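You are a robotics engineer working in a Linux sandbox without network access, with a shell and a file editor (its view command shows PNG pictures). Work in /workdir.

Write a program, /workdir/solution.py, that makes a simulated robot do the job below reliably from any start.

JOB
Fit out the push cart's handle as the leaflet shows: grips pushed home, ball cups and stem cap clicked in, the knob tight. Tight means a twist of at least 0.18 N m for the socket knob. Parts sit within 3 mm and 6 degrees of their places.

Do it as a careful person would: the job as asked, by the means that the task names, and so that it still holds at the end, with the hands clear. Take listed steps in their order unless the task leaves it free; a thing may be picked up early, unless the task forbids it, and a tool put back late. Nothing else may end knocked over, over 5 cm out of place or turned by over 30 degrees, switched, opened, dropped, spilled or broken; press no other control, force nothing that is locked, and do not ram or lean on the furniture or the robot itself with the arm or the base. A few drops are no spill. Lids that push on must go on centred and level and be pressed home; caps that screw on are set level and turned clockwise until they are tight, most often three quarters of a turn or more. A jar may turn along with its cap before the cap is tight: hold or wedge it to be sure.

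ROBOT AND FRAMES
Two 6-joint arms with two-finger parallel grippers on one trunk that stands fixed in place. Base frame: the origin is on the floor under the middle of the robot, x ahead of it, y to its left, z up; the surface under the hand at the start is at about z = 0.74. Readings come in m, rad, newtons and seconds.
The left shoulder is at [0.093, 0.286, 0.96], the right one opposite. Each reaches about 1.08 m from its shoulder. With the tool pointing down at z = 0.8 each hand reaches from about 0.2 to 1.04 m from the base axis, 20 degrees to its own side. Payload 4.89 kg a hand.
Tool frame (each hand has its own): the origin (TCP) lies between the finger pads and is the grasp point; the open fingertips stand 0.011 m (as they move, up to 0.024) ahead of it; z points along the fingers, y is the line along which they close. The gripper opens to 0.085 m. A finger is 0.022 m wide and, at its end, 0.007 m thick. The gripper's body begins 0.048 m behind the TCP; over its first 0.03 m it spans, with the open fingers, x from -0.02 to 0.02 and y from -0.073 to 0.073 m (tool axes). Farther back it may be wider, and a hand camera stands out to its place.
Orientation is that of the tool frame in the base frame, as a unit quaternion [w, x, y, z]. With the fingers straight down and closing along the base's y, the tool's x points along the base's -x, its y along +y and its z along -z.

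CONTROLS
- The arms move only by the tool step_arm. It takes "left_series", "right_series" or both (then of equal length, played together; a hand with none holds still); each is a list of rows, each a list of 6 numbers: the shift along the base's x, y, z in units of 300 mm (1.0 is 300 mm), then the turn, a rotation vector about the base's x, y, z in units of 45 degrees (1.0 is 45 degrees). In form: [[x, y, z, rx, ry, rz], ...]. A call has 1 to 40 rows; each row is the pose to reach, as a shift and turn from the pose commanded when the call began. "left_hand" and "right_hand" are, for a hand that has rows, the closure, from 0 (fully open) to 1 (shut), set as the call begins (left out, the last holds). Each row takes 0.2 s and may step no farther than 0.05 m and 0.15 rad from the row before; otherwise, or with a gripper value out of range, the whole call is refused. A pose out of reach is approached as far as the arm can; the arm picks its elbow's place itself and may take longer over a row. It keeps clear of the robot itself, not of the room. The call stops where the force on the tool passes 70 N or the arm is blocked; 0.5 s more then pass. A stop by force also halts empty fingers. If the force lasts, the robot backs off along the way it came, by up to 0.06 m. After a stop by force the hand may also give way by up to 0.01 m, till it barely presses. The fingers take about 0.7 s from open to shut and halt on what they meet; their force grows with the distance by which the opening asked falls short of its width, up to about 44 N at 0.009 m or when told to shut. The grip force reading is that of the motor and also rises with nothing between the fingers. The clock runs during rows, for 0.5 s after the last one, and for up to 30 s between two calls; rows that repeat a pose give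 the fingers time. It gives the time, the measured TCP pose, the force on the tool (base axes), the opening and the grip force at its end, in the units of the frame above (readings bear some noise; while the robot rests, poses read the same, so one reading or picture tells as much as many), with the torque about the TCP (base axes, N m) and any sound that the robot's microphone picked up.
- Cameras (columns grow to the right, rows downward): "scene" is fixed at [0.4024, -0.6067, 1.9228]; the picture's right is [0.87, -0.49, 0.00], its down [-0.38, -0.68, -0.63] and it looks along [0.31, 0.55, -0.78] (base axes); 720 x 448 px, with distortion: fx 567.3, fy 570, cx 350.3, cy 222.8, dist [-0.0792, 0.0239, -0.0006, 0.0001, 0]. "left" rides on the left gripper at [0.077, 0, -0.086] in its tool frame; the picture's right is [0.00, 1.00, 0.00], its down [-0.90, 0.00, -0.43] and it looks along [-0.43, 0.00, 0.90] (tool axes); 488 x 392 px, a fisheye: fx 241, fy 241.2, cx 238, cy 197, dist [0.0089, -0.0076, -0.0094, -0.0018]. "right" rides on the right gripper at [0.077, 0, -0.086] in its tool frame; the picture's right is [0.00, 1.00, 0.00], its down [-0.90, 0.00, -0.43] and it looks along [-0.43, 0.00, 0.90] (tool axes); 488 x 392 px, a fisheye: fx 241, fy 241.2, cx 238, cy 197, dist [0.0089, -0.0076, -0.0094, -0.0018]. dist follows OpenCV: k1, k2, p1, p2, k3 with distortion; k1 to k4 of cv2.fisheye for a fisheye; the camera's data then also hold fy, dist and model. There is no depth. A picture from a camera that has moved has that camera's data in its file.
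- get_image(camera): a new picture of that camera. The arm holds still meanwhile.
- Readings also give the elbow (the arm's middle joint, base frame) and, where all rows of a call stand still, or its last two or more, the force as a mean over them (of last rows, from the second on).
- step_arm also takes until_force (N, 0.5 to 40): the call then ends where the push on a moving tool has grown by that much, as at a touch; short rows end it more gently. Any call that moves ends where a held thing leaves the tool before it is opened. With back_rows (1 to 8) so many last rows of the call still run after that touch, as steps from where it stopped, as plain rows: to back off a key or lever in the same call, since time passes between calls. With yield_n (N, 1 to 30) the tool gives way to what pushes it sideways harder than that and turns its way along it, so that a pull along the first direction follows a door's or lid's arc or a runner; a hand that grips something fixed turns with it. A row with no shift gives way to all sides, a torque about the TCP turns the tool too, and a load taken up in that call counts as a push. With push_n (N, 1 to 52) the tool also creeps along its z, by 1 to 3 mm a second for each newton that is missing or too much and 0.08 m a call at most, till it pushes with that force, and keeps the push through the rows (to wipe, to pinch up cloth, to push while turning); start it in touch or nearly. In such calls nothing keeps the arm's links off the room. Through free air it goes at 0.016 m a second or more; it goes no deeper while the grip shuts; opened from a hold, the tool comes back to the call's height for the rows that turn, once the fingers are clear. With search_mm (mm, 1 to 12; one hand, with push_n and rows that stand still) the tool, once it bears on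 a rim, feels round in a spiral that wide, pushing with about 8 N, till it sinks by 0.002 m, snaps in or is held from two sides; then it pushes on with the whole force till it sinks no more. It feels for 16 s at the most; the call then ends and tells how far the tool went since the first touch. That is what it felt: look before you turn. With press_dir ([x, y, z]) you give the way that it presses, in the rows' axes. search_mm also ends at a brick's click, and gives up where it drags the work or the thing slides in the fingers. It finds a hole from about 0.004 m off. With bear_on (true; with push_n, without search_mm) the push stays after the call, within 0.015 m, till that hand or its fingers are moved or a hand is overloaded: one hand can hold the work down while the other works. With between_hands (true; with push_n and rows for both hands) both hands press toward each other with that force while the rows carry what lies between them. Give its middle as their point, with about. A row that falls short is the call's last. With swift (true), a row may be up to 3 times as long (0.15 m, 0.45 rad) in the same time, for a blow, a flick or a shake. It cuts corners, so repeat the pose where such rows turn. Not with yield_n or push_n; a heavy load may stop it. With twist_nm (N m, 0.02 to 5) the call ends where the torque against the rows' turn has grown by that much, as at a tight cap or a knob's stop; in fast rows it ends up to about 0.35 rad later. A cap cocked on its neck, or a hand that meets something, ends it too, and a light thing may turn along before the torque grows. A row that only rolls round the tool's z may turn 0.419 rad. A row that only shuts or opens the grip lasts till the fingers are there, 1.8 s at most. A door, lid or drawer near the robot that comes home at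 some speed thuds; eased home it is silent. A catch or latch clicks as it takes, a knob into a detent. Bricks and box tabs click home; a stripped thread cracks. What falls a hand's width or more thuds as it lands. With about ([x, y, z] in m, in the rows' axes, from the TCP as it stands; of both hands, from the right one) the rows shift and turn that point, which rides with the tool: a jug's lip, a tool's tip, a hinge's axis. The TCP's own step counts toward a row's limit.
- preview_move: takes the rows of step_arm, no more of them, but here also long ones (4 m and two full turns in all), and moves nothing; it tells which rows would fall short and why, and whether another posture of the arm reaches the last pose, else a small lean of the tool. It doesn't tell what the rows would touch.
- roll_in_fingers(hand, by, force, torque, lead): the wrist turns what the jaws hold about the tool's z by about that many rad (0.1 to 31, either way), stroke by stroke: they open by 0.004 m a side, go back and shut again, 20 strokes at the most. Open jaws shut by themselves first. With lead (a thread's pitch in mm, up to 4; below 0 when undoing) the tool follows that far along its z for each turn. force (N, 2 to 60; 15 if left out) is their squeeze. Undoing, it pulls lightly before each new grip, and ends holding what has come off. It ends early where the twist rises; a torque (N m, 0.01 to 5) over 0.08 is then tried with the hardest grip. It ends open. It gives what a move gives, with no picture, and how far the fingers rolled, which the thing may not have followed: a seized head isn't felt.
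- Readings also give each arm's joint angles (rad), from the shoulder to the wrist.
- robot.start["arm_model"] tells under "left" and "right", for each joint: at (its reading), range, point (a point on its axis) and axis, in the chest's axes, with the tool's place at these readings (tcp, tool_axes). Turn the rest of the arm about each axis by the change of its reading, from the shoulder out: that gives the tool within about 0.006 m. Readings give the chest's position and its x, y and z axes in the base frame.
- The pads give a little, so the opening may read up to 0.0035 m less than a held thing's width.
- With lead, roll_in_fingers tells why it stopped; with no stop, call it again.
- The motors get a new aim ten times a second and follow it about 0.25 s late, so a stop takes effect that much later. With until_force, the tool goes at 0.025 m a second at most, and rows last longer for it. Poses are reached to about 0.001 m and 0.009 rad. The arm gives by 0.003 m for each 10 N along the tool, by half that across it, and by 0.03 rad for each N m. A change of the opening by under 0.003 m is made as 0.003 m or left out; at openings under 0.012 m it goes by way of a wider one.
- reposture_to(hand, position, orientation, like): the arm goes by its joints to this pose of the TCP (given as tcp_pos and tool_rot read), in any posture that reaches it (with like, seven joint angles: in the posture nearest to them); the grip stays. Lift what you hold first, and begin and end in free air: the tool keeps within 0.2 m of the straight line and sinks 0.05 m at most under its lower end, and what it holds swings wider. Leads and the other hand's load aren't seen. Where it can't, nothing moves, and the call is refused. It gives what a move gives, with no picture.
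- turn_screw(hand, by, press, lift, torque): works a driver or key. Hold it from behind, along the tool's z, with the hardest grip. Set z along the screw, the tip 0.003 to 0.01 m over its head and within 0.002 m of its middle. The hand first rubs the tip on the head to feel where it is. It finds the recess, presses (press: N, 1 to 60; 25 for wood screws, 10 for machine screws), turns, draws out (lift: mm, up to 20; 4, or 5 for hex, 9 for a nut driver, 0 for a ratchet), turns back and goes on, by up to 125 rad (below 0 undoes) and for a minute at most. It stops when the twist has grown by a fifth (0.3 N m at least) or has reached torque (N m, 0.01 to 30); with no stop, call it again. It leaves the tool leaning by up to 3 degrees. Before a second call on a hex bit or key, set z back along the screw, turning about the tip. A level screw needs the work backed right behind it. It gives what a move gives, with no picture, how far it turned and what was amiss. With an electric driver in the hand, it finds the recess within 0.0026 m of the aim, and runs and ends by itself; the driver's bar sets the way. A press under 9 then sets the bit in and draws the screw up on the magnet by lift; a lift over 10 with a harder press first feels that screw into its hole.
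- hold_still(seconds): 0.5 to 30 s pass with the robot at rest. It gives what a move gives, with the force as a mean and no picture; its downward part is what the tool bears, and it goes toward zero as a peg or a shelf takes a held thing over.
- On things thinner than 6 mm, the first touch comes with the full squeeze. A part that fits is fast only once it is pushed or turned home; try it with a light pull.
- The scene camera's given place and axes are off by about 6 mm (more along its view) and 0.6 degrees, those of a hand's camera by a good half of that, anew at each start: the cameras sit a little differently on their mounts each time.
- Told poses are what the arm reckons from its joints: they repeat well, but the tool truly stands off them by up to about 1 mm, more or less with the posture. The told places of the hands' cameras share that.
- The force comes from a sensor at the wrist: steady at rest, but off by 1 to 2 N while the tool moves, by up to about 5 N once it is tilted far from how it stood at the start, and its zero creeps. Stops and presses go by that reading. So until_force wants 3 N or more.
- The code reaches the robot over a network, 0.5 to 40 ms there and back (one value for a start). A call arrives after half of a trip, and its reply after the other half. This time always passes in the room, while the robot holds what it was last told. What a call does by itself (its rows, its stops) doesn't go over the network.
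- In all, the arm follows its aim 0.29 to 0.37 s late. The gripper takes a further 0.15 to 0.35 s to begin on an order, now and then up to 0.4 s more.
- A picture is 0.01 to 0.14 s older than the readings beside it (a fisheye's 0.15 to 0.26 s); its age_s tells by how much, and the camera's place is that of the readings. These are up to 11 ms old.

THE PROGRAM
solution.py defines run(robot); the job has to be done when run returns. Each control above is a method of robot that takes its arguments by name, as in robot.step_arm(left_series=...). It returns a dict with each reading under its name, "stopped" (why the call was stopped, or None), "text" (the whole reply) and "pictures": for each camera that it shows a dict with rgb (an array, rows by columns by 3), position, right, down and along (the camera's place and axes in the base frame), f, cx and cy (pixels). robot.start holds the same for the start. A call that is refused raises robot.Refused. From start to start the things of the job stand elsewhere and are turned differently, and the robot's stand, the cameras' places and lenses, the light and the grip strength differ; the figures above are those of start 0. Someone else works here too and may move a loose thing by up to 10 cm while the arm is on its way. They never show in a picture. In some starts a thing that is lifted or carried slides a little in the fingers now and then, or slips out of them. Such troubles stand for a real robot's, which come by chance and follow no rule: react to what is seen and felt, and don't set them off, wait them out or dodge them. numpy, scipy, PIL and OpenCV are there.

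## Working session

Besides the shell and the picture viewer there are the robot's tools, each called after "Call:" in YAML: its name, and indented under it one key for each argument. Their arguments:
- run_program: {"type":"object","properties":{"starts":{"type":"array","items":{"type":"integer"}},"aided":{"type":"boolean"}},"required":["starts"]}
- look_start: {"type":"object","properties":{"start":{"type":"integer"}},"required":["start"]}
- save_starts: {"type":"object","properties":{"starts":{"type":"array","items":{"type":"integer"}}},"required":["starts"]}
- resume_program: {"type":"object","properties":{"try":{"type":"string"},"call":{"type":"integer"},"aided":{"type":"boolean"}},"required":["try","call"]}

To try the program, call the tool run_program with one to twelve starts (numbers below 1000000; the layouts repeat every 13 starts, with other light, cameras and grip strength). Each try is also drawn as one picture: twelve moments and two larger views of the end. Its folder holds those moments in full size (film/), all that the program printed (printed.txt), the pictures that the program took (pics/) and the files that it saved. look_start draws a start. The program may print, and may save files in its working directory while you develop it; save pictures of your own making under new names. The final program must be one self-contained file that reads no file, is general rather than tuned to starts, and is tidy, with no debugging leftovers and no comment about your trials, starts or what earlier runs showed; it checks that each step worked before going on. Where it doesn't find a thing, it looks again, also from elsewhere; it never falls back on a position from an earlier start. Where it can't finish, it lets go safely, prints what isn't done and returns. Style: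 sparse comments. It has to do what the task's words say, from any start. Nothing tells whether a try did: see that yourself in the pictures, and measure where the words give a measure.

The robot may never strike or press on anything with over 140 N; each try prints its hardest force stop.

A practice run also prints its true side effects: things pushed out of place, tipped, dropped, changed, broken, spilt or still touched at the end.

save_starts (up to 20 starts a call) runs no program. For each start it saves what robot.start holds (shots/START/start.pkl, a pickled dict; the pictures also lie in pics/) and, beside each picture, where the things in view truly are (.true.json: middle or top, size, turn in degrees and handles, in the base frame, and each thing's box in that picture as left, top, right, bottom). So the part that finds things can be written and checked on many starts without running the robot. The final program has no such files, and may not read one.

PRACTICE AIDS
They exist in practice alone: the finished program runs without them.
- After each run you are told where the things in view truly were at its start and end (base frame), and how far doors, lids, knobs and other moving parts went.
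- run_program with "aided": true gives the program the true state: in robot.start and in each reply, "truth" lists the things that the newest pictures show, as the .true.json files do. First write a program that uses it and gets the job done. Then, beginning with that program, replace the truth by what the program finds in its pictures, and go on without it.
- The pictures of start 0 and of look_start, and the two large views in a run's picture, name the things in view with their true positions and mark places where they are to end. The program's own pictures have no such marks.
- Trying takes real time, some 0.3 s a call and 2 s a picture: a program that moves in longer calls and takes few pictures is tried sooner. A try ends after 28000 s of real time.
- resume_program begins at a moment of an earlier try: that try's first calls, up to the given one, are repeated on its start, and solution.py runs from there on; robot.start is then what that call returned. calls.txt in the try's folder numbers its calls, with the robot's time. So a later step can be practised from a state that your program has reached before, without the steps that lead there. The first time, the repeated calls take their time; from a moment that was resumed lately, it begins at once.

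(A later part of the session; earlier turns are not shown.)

Call:
run_program:
  starts: [47,104,38,46,44,67,105,106]
  aided: true

```text
start 47: the program ran to its end; ended at 210 s after 89 calls; force stops 0; side effects: none; picture: runs/031_start47/film.png
truly, at the start (base frame, m): foam grip middle [0.797, 0.275, 0.756], turned -74.0 degrees; foam grip middle [0.681, 0.034, 0.756], turned -69.0 degrees; golf ball middle [0.911, 0.479, 0.77], turned -87.0 degrees; golf ball middle [0.915, 0.421, 0.77], turned -87.0 degrees; golf ball middle [0.918, 0.363, 0.77], turned -87.0 degrees; golf tee middle [0.928, -0.199, 0.772], turned -82.0 degrees; golf tee middle [0.933, -0.234, 0.772], turned -82.0 degrees; score pencil middle [0.937, -0.269, 0.789], turned -82.0 degrees; club brush middle [0.915, -0.121, 0.793], turned -82.0 degrees; console lid middle [0.781, 0.416, 0.752], turned -92.0 degrees; drink holder middle [0.673, 0.413, 0.768], turned -97.0 degrees; umbrella socket middle [0.821, -0.229, 0.758], turned -66.0 degrees; umbrella tube middle [0.694, -0.245, 0.795], turned -75.0 degrees; stem cap middle [0.689, 0.193, 0.747], turned -64.0 degrees; ball cup middle [0.807, 0.507, 0.751], turned -98.0 degrees; ball cup middle [0.848, 0.444, 0.751], turned -95.0 degrees
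truly, at the end (base frame, m): foam grip middle [0.753, 0.196, 0.791], turned -90.0 degrees; foam grip middle [0.753, -0.057, 0.791], turned 90.0 degrees; golf ball middle [0.911, 0.479, 0.77], turned -87.0 degrees; golf ball middle [0.915, 0.421, 0.77], turned -87.0 degrees; golf ball middle [0.918, 0.363, 0.77], turned -87.0 degrees; score pencil middle [0.937, -0.269, 0.789], turned -82.0 degrees; club brush middle [0.915, -0.121, 0.793], turned -82.0 degrees; console lid middle [0.781, 0.416, 0.752], turned -92.0 degrees; drink holder middle [0.673, 0.413, 0.768], turned -97.0 degrees; umbrella socket middle [0.821, -0.229, 0.758], turned -66.0 degrees; umbrella tube middle [0.694, -0.245, 0.795], turned -75.0 degrees; stem cap middle [0.689, 0.193, 0.747], turned -64.0 degrees; ball cup middle [0.807, 0.507, 0.751], turned -98.0 degrees; ball cup middle [0.848, 0.444, 0.751], turned -95.0 degrees; ball cup middle [0.869, 0.258, 0.751], turned -73.0 degrees; socket knob middle [0.798, -0.054, 0.751], turned -88.0 degrees
The handle is fitted out.

start 104: the program ran to its end; ended at 242 s after 112 calls; force stops 0; side effects: none; picture: runs/031_start104/film.png
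truly, at the start (base frame, m): foam grip middle [0.72, 0.267, 0.756], turned -89.0 degrees; foam grip middle [0.665, 0.103, 0.756], turned -57.0 degrees; golf ball middle [0.942, 0.435, 0.77], turned -86.0 degrees; golf ball middle [0.946, 0.377, 0.77], turned -86.0 degrees; golf ball middle [0.95, 0.319, 0.77], turned -86.0 degrees; golf tee middle [0.938, -0.14, 0.772], turned -65.0 degrees; golf tee middle [0.954, -0.172, 0.772], turned -65.0 degrees; golf tee middle [0.969, -0.205, 0.772], turned -65.0 degrees; score pencil middle [0.982, -0.237, 0.789], turned -65.0 degrees; club brush middle [0.919, -0.102, 0.793], turned -65.0 degrees; console lid middle [0.772, 0.462, 0.752], turned -93.0 degrees; drink holder middle [0.67, 0.393, 0.768], turned -78.0 degrees; umbrella socket middle [0.838, -0.156, 0.758], turned -116.0 degrees; umbrella tube middle [0.746, -0.277, 0.795], turned -98.0 degrees; stem cap middle [0.658, 0.238, 0.747], turned -56.0 degrees; ball cup middle [0.908, 0.513, 0.751], turned -106.0 degrees
truly, at the end (base frame, m): foam grip middle [0.753, 0.196, 0.791], turned -90.0 degrees; foam grip middle [0.753, -0.016, 0.791], turned 90.0 degrees; golf ball middle [0.942, 0.435, 0.77], turned -86.0 degrees; golf ball middle [0.946, 0.377, 0.77], turned -86.0 degrees; golf ball middle [0.95, 0.319, 0.77], turned -86.0 degrees; console lid middle [0.772, 0.462, 0.752], turned -93.0 degrees; drink holder middle [0.67, 0.393, 0.768], turned -78.0 degrees; umbrella socket middle [0.838, -0.156, 0.758], turned -116.0 degrees; umbrella tube middle [0.746, -0.277, 0.795], turned -98.0 degrees; stem cap middle [0.658, 0.238, 0.747], turned -56.0 degrees; ball cup middle [0.908, 0.513, 0.751], turned -106.0 degrees; ball cup middle [0.844, 0.469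, 0.751], turned -81.0 degrees; ball cup middle [0.843, 0.274, 0.751], turned -83.0 degrees; socket knob middle [0.65, -0.038, 0.751], turned -52.0 degrees; clamp knob middle [0.765, 0.648, 0.751], turned -90.0 degrees; filler rod middle [0.685, 0.75, 0.756], turned -90.0 degrees
The handle is fitted out.

start 38: the program ran to its end; ended at 208 s after 92 calls; force stops 0; side effects: none; picture: runs/031_start38/film.png
truly, at the start (base frame, m): foam grip middle [0.679, 0.166, 0.756], turned -111.0 degrees; foam grip middle [0.705, 0.0, 0.756], turned -80.0 degrees; golf ball middle [0.95, 0.485, 0.77], turned -94.0 degrees; golf ball middle [0.946, 0.427, 0.77], turned -94.0 degrees; golf ball middle [0.942, 0.369, 0.77], turned -94.0 degrees; golf tee middle [0.915, -0.084, 0.772], turned -81.0 degrees; golf tee middle [0.921, -0.119, 0.772], turned -81.0 degrees; score pencil middle [0.93, -0.19, 0.789], turned -81.0 degrees; club brush middle [0.907, -0.042, 0.793], turned -81.0 degrees; console lid middle [0.717, 0.46, 0.752], turned -90.0 degrees; drink holder middle [0.749, 0.322, 0.768], turned -86.0 degrees; umbrella socket middle [0.834, -0.244, 0.758], turned -99.0 degrees; umbrella tube middle [0.734, -0.269, 0.795], turned -121.0 degrees; stem cap middle [0.673, 0.325, 0.747], turned -77.0 degrees; ball cup middle [0.8, 0.543, 0.751], turned -57.0 degrees; ball cup middle [0.86, 0.474, 0.751], turned -69.0 degrees
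truly, at the end (base frame, m): foam grip middle [0.753, 0.196, 0.791], turned 90.0 degrees; foam grip middle [0.753, -0.04, 0.791], turned -90.0 degrees; golf ball middle [0.95, 0.485, 0.77], turned -94.0 degrees; golf ball middle [0.946, 0.427, 0.77], turned -94.0 degrees; golf ball middle [0.942, 0.369, 0.77], turned -94.0 degrees; golf tee middle [0.915, -0.084, 0.772], turned -81.0 degrees; golf tee middle [0.921, -0.119, 0.772], turned -81.0 degrees; score pencil middle [0.93, -0.19, 0.789], turned -81.0 degrees; club brush middle [0.907, -0.042, 0.793], turned -81.0 degrees; console lid middle [0.717, 0.46, 0.752], turned -90.0 degrees; drink holder middle [0.853, 0.373, 0.768], turned -90.0 degrees; umbrella socket middle [0.834, -0.244, 0.758], turned -99.0 degrees; umbrella tube middle [0.734, -0.269, 0.795], turned -121.0 degrees; stem cap middle [0.673, 0.325, 0.747], turned -77.0 degrees; ball cup middle [0.8, 0.543, 0.751], turned -57.0 degrees; ball cup middle [0.86, 0.474, 0.751], turned -69.0 degrees
The handle is fitted out.

start 46: the program ran to its end; ended at 264 s after 122 calls; force stops 0; side effects: none; picture: runs/031_start46/film.png
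truly, at the start (base frame, m): foam grip middle [0.64, 0.141, 0.756], turned -83.0 degrees; foam grip middle [0.695, -0.06, 0.756], turned -81.0 degrees; golf ball middle [0.932, 0.476, 0.77], turned -98.0 degrees; golf ball middle [0.923, 0.419, 0.77], turned -98.0 degrees; golf ball middle [0.914, 0.362, 0.77], turned -98.0 degrees; golf tee middle [0.932, -0.126, 0.772], turned -92.0 degrees; golf tee middle [0.931, -0.162, 0.772], turned -92.0 degrees; golf tee middle [0.929, -0.198, 0.772], turned -92.0 degrees; score pencil middle [0.927, -0.233, 0.789], turned -92.0 degrees; club brush middle [0.932, -0.084, 0.793], turned -92.0 degrees; console lid middle [0.76, 0.489, 0.752], turned -84.0 degrees; drink holder middle [0.765, 0.34, 0.768], turned -84.0 degrees; umbrella socket middle [0.852, -0.15, 0.758], turned -93.0 degrees; umbrella tube middle [0.756, -0.159, 0.795], turned -87.0 degrees; stem cap middle [0.657, 0.267, 0.747], turned -75.0 degrees; ball cup middle [0.835, 0.502, 0.751], turned -98.0 degrees
truly, at the end (base frame, m): foam grip middle [0.753, 0.196, 0.791], turned 90.0 degrees; foam grip middle [0.753, -0.016, 0.791], turned 90.0 degrees; golf ball middle [0.932, 0.476, 0.77], turned -98.0 degrees; golf ball middle [0.923, 0.419, 0.77], turned -98.0 degrees; golf ball middle [0.914, 0.362, 0.77], turned -98.0 degrees; golf tee middle [0.932, -0.126, 0.772], turned -92.0 degrees; golf tee middle [0.931, -0.162, 0.772], turned -92.0 degrees; golf tee middle [0.929, -0.198, 0.772], turned -92.0 degrees; score pencil middle [0.927, -0.233, 0.789], turned -92.0 degrees; club brush middle [0.932, -0.084, 0.793], turned -92.0 degrees; console lid middle [0.76, 0.489, 0.752], turned -84.0 degrees; drink holder middle [0.659, 0.461, 0.768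], turned -90.0 degrees; umbrella socket middle [0.852, -0.15, 0.758], turned -93.0 degrees; umbrella tube middle [0.771, -0.255, 0.795], turned -103.0 degrees; stem cap middle [0.657, 0.267, 0.747], turned -75.0 degrees; ball cup middle [0.835, 0.502, 0.751], turned -98.0 degrees
The handle is fitted out.

start 44: the program ran to its end; ended at 178 s after 82 calls; force stops 0; side effects: none; picture: runs/031_start44/film.png
truly, at the start (base frame, m): foam grip middle [0.79, 0.268, 0.756], turned -81.0 degrees; foam grip middle [0.663, 0.036, 0.756], turned -119.0 degrees; golf ball middle [0.915, 0.417, 0.77], turned -90.0 degrees; golf ball middle [0.915, 0.359, 0.77], turned -90.0 degrees; golf ball middle [0.915, 0.301, 0.77], turned -90.0 degrees; golf tee middle [0.988, -0.104, 0.772], turned -118.0 degrees; golf tee middle [0.971, -0.136, 0.772], turned -118.0 degrees; golf tee middle [0.954, -0.167, 0.772], turned -118.0 degrees; score pencil middle [0.936, -0.198, 0.789], turned -118.0 degrees; club brush middle [1.007, -0.066, 0.793], turned -118.0 degrees; console lid middle [0.773, 0.442, 0.752], turned -99.0 degrees; drink holder middle [0.677, 0.441, 0.768], turned -104.0 degrees; umbrella socket middle [0.848, -0.191, 0.758], turned -73.0 degrees; umbrella tube middle [0.7, -0.279, 0.795], turned -84.0 degrees; stem cap middle [0.705, 0.303, 0.747], turned -123.0 degrees; ball cup middle [0.87, 0.492, 0.751], turned -61.0 degrees
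truly, at the end (base frame, m): foam grip middle [0.753, 0.225, 0.791], turned -90.0 degrees; foam grip middle [0.753, -0.016, 0.791], turned -90.0 degrees; golf ball middle [0.915, 0.417, 0.77], turned -90.0 degrees; golf ball middle [0.915, 0.359, 0.77], turned -90.0 degrees; golf ball middle [0.915, 0.301, 0.77], turned -90.0 degrees; golf tee middle [0.988, -0.104, 0.772], turned -118.0 degrees; golf tee middle [0.971, -0.136, 0.772], turned -118.0 degrees; golf tee middle [0.954, -0.167, 0.772], turned -118.0 degrees; score pencil middle [0.936, -0.198, 0.789], turned -118.0 degrees; club brush middle [1.007, -0.066, 0.793], turned -118.0 degrees; console lid middle [0.773, 0.442, 0.752], turned -99.0 degrees; drink holder middle [0.677, 0.441, 0.768], turned -104.0 degrees; umbrella socket middle [0.848, -0.191, 0.758], turned -73.0 degrees; umbrella tube middle [0.7, -0.279, 0.795], turned -84.0 degrees; stem cap middle [0.705, 0.303, 0.747], turned -123.0 degrees; ball cup middle [0.87, 0.492, 0.751], turned -61.0 degrees
The handle is fitted out.

start 67: the program ran to its end; ended at 227 s after 96 calls; force stops 0; side effects: none; picture: runs/031_start67/film.png
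truly, at the start (base frame, m): foam grip middle [0.659, 0.149, 0.756], turned -90.0 degrees; foam grip middle [0.701, -0.045, 0.756], turned -68.0 degrees; golf ball middle [1.005, 0.506, 0.77], turned -124.0 degrees; golf ball middle [0.972, 0.459, 0.77], turned -124.0 degrees; golf ball middle [0.939, 0.411, 0.77], turned -124.0 degrees; golf tee middle [0.913, -0.153, 0.772], turned -87.0 degrees; golf tee middle [0.915, -0.189, 0.772], turned -87.0 degrees; golf tee middle [0.916, -0.225, 0.772], turned -87.0 degrees; score pencil middle [0.917, -0.261, 0.789], turned -87.0 degrees; club brush middle [0.909, -0.111, 0.793], turned -87.0 degrees; console lid middle [0.709, 0.476, 0.752], turned -74.0 degrees; drink holder middle [0.756, 0.323, 0.768], turned -65.0 degrees; umbrella socket middle [0.824, -0.211, 0.758], turned -75.0 degrees; umbrella tube middle [0.734, -0.228, 0.795], turned -70.0 degrees; stem cap middle [0.718, 0.22, 0.747], turned -65.0 degrees; ball cup middle [0.803, 0.51, 0.751], turned -120.0 degrees
truly, at the end (base frame, m): foam grip middle [0.753, 0.196, 0.791], turned 90.0 degrees; foam grip middle [0.753, -0.058, 0.791], turned 90.0 degrees; golf ball middle [1.005, 0.506, 0.77], turned -124.0 degrees; golf ball middle [0.972, 0.459, 0.77], turned -124.0 degrees; golf ball middle [0.939, 0.411, 0.77], turned -124.0 degrees; golf tee middle [0.913, -0.153, 0.772], turned -87.0 degrees; golf tee middle [0.915, -0.189, 0.772], turned -87.0 degrees; golf tee middle [0.916, -0.225, 0.772], turned -87.0 degrees; score pencil middle [0.917, -0.261, 0.789], turned -87.0 degrees; club brush middle [0.909, -0.111, 0.793], turned -87.0 degrees; console lid middle [0.709, 0.476, 0.752], turned -74.0 degrees; drink holder middle [0.843,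 0.352, 0.768], turned -104.0 degrees; umbrella socket middle [0.824, -0.211, 0.758], turned -75.0 degrees; umbrella tube middle [0.734, -0.228, 0.795], turned -70.0 degrees; stem cap middle [0.718, 0.22, 0.747], turned -65.0 degrees; ball cup middle [0.803, 0.51, 0.751], turned -120.0 degrees
The handle is fitted out.

start 105: the program ran to its end; ended at 210 s after 99 calls; force stops 0; side effects: none; picture: runs/031_start105/film.png
truly, at the start (base frame, m): foam grip middle [0.685, 0.16, 0.756], turned -99.0 degrees; foam grip middle [0.664, -0.038, 0.756], turned -60.0 degrees; golf ball middle [0.92, 0.521, 0.77], turned -89.0 degrees; golf ball middle [0.921, 0.463, 0.77], turned -89.0 degrees; golf ball middle [0.922, 0.405, 0.77], turned -89.0 degrees; golf tee middle [0.984, -0.223, 0.772], turned -114.0 degrees; golf tee middle [0.969, -0.256, 0.772], turned -114.0 degrees; golf tee middle [0.954, -0.289, 0.772], turned -114.0 degrees; score pencil middle [0.939, -0.321, 0.789], turned -114.0 degrees; club brush middle [1.0, -0.184, 0.793], turned -114.0 degrees; console lid middle [0.772, 0.395, 0.752], turned -89.0 degrees; drink holder middle [0.657, 0.427, 0.768], turned -89.0 degrees; umbrella socket middle [0.86, -0.166, 0.758], turned -111.0 degrees; umbrella tube middle [0.774, -0.138, 0.795], turned -87.0 degrees; stem cap middle [0.657, 0.261, 0.747], turned -83.0 degrees; ball cup middle [0.77, 0.492, 0.751], turned -54.0 degrees
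truly, at the end (base frame, m): foam grip middle [0.753, 0.196, 0.791], turned 90.0 degrees; foam grip middle [0.753, -0.056, 0.791], turned 90.0 degrees; golf ball middle [0.92, 0.521, 0.77], turned -89.0 degrees; golf ball middle [0.921, 0.463, 0.77], turned -89.0 degrees; golf ball middle [0.922, 0.405, 0.77], turned -89.0 degrees; golf tee middle [0.984, -0.223, 0.772], turned -114.0 degrees; golf tee middle [0.954, -0.289, 0.772], turned -114.0 degrees; score pencil middle [0.939, -0.321, 0.789], turned -114.0 degrees; club brush middle [1.0, -0.184, 0.793], turned -114.0 degrees; console lid middle [0.772, 0.395, 0.752], turned -89.0 degrees; drink holder middle [0.657, 0.427, 0.768], turned -89.0 degrees; umbrella socket middle [0.86, -0.166, 0.758], turned -111.0 degrees; umbrella tube middle [0.657, -0.15, 0.795], turned -87.0 degrees; stem cap middle [0.657, 0.261, 0.747], turned -83.0 degrees; ball cup middle [0.77, 0.492, 0.751], turned -54.0 degrees; ball cup middle [0.842, 0.43, 0.751], turned -85.0 degrees
The handle is fitted out.

start 106: the program ran to its end; ended at 197 s after 93 calls; force stops 0; side effects: none; picture: runs/031_start106/film.png
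truly, at the start (base frame, m): foam grip middle [0.659, 0.149, 0.756], turned -90.0 degrees; foam grip middle [0.701, -0.045, 0.756], turned -68.0 degrees; golf ball middle [1.005, 0.506, 0.77], turned -124.0 degrees; golf ball middle [0.972, 0.459, 0.77], turned -124.0 degrees; golf ball middle [0.939, 0.411, 0.77], turned -124.0 degrees; golf tee middle [0.913, -0.153, 0.772], turned -87.0 degrees; golf tee middle [0.915, -0.189, 0.772], turned -87.0 degrees; golf tee middle [0.916, -0.225, 0.772], turned -87.0 degrees; score pencil middle [0.917, -0.261, 0.789], turned -87.0 degrees; club brush middle [0.909, -0.111, 0.793], turned -87.0 degrees; console lid middle [0.709, 0.476, 0.752], turned -74.0 degrees; drink holder middle [0.756, 0.323, 0.768], turned -65.0 degrees; umbrella socket middle [0.824, -0.211, 0.758], turned -75.0 degrees; umbrella tube middle [0.734, -0.228, 0.795], turned -70.0 degrees; stem cap middle [0.718, 0.22, 0.747], turned -65.0 degrees; ball cup middle [0.803, 0.51, 0.751], turned -120.0 degrees
truly, at the end (base frame, m): foam grip middle [0.753, 0.196, 0.791], turned 90.0 degrees; foam grip middle [0.753, -0.016, 0.791], turned 90.0 degrees; golf ball middle [1.005, 0.506, 0.77], turned -124.0 degrees; golf ball middle [0.972, 0.459, 0.77], turned -124.0 degrees; golf ball middle [0.939, 0.411, 0.77], turned -124.0 degrees; golf tee middle [0.913, -0.153, 0.772], turned -87.0 degrees; golf tee middle [0.915, -0.189, 0.772], turned -87.0 degrees; golf tee middle [0.916, -0.225, 0.772], turned -87.0 degrees; score pencil middle [0.917, -0.261, 0.789], turned -87.0 degrees; club brush middle [0.909, -0.111, 0.793], turned -87.0 degrees; console lid middle [0.709, 0.476, 0.752], turned -74.0 degrees; drink holder middle [0.853,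 0.359, 0.768], turned -91.0 degrees; umbrella socket middle [0.824, -0.211, 0.758], turned -75.0 degrees; umbrella tube middle [0.734, -0.228, 0.795], turned -70.0 degrees; stem cap middle [0.718, 0.22, 0.747], turned -65.0 degrees; ball cup middle [0.803, 0.51, 0.751], turned -120.0 degrees
The handle is fitted out.
```

```bash
cd /workdir && for d in runs/031_start*; do echo == $d; grep -n -i "gap" $d/log.txt | head -20; done
```

```text
== runs/031_start104
68:   > gap 4.4 1.0 [0.753, 0.2, 0.791]
79:   > gap -0.6 1.0 [0.753, 0.196, 0.791]
158:   > gap 14.5 0.92 [0.753, -0.031, 0.791]
169:   > gap 1.6 0.81 [0.753, -0.016, 0.791]
== runs/031_start105
85:   > gap 0.1 0.98 [0.753, 0.196, 0.791]
143:   > gap 0.1 0.62 [0.753, -0.056, 0.791]
== runs/031_start106
85:   > gap 6.9 0.96 [0.753, 0.202, 0.791]
96:   > gap -0.5 0.96 [0.753, 0.196, 0.791]
134:   > gap 0.5 0.96 [0.753, -0.016, 0.791]
== runs/031_start38
78:   > gap -0.5 0.93 [0.753, 0.196, 0.791]
133:   > gap -4.3 0.77 [0.753, -0.04, 0.791]
== runs/031_start44
66:   > gap -0.1 0.78 [0.753, 0.225, 0.791]
105:   > gap 17.3 0.99 [0.753, -0.034, 0.791]
116:   > gap 1.6 0.81 [0.753, -0.016, 0.791]
== runs/031_start46
86:   > gap 33.1 0.98 [0.753, 0.229, 0.791]
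97:   > gap -0.7 0.99 [0.753, 0.196, 0.791]
188:   > gap 1.4 0.82 [0.753, -0.016, 0.791]
== runs/031_start47
65:   > gap 4.1 0.48 [0.753, 0.24, 0.791]
105:   > gap 1.0 0.84 [0.753, 0.196, 0.791]
145:   > gap -3.3 0.71 [0.753, -0.057, 0.791]
== runs/031_start67
110:   > gap -0.8 0.98 [0.753, 0.196, 0.791]
148:   > gap -3.7 0.67 [0.753, -0.058, 0.791]
```

```bash
cd /workdir && grep -n "def \|^class " p7_job.py && wc -l p*.py
```

```text
12:def vantage(x, y, z, yaw=0, pitch=0):
16:def upright(part):
23:def in_place(kind, pose, goal):
32:class Job:
33:    def __init__(self, robot):
40:    def bench(self):
43:    def things(self, hand=None, but=(), loose=True):
49:    def filled(self, kinds):
52:    def plan_seating(self, part, seat, things):
60:    def first_look(self):
70:    def survey(self):
104:    def look_from(self, hand, pose, avoid=()):
108:    def look_around(self, part, place, height):
116:    def inspect(self, part, place, guesses=()):
124:    def search(self, part, views=()):
147:    def sight(self, hand, part):
166:    def travel(self, hand, goal, opening=None, avoid=()):
172:    def hop(self, hand, goal, opening=None, rest=0, avoid=()):
180:    def take(self, part, plan):
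217:    def check_hold(self, hand, refit=refit_held):
226:    def let_go(self, hand):
232:    def set_down(self, hand, goal):
243:    def free_places(self, part, things):
261:    def plan_aside(self, part, things, roundabout=False):
273:    def set_aside(self, part):
283:    def drag(self, part):
299:    def short(self, hand, goal):
303:    def feel_foot(self, hand, goal):
314:    def aim(self, hand, goal, again):
333:    def enter(self, hand, goal):
363:    def gap_left(self, hand, part, goal):
378:    def push_home(self, hand, goal):
400:    def click_in(self, hand, goal):
416:    def tighten(self, hand, goal):
422:        def pose(angle, down=0.0):
451:    def seat(self, part, plan):
465:    def confirm(self, hand, part, goal):
482:    def advance(self, kind, seat):
510:    def free_hemmed(self):
520:    def put_away(self, hand):
533:    def recover(self):
541:    def persist(self, step, *arguments):
554:    def withdraw(self):
568:def run(robot):
   192 p1_geometry.py
   143 p2_models.py
   290 p3_vision.py
   354 p4_finding.py
   176 p5_hands.py
   424 p6_plan.py
   582 p7_job.py
  2161 total
```

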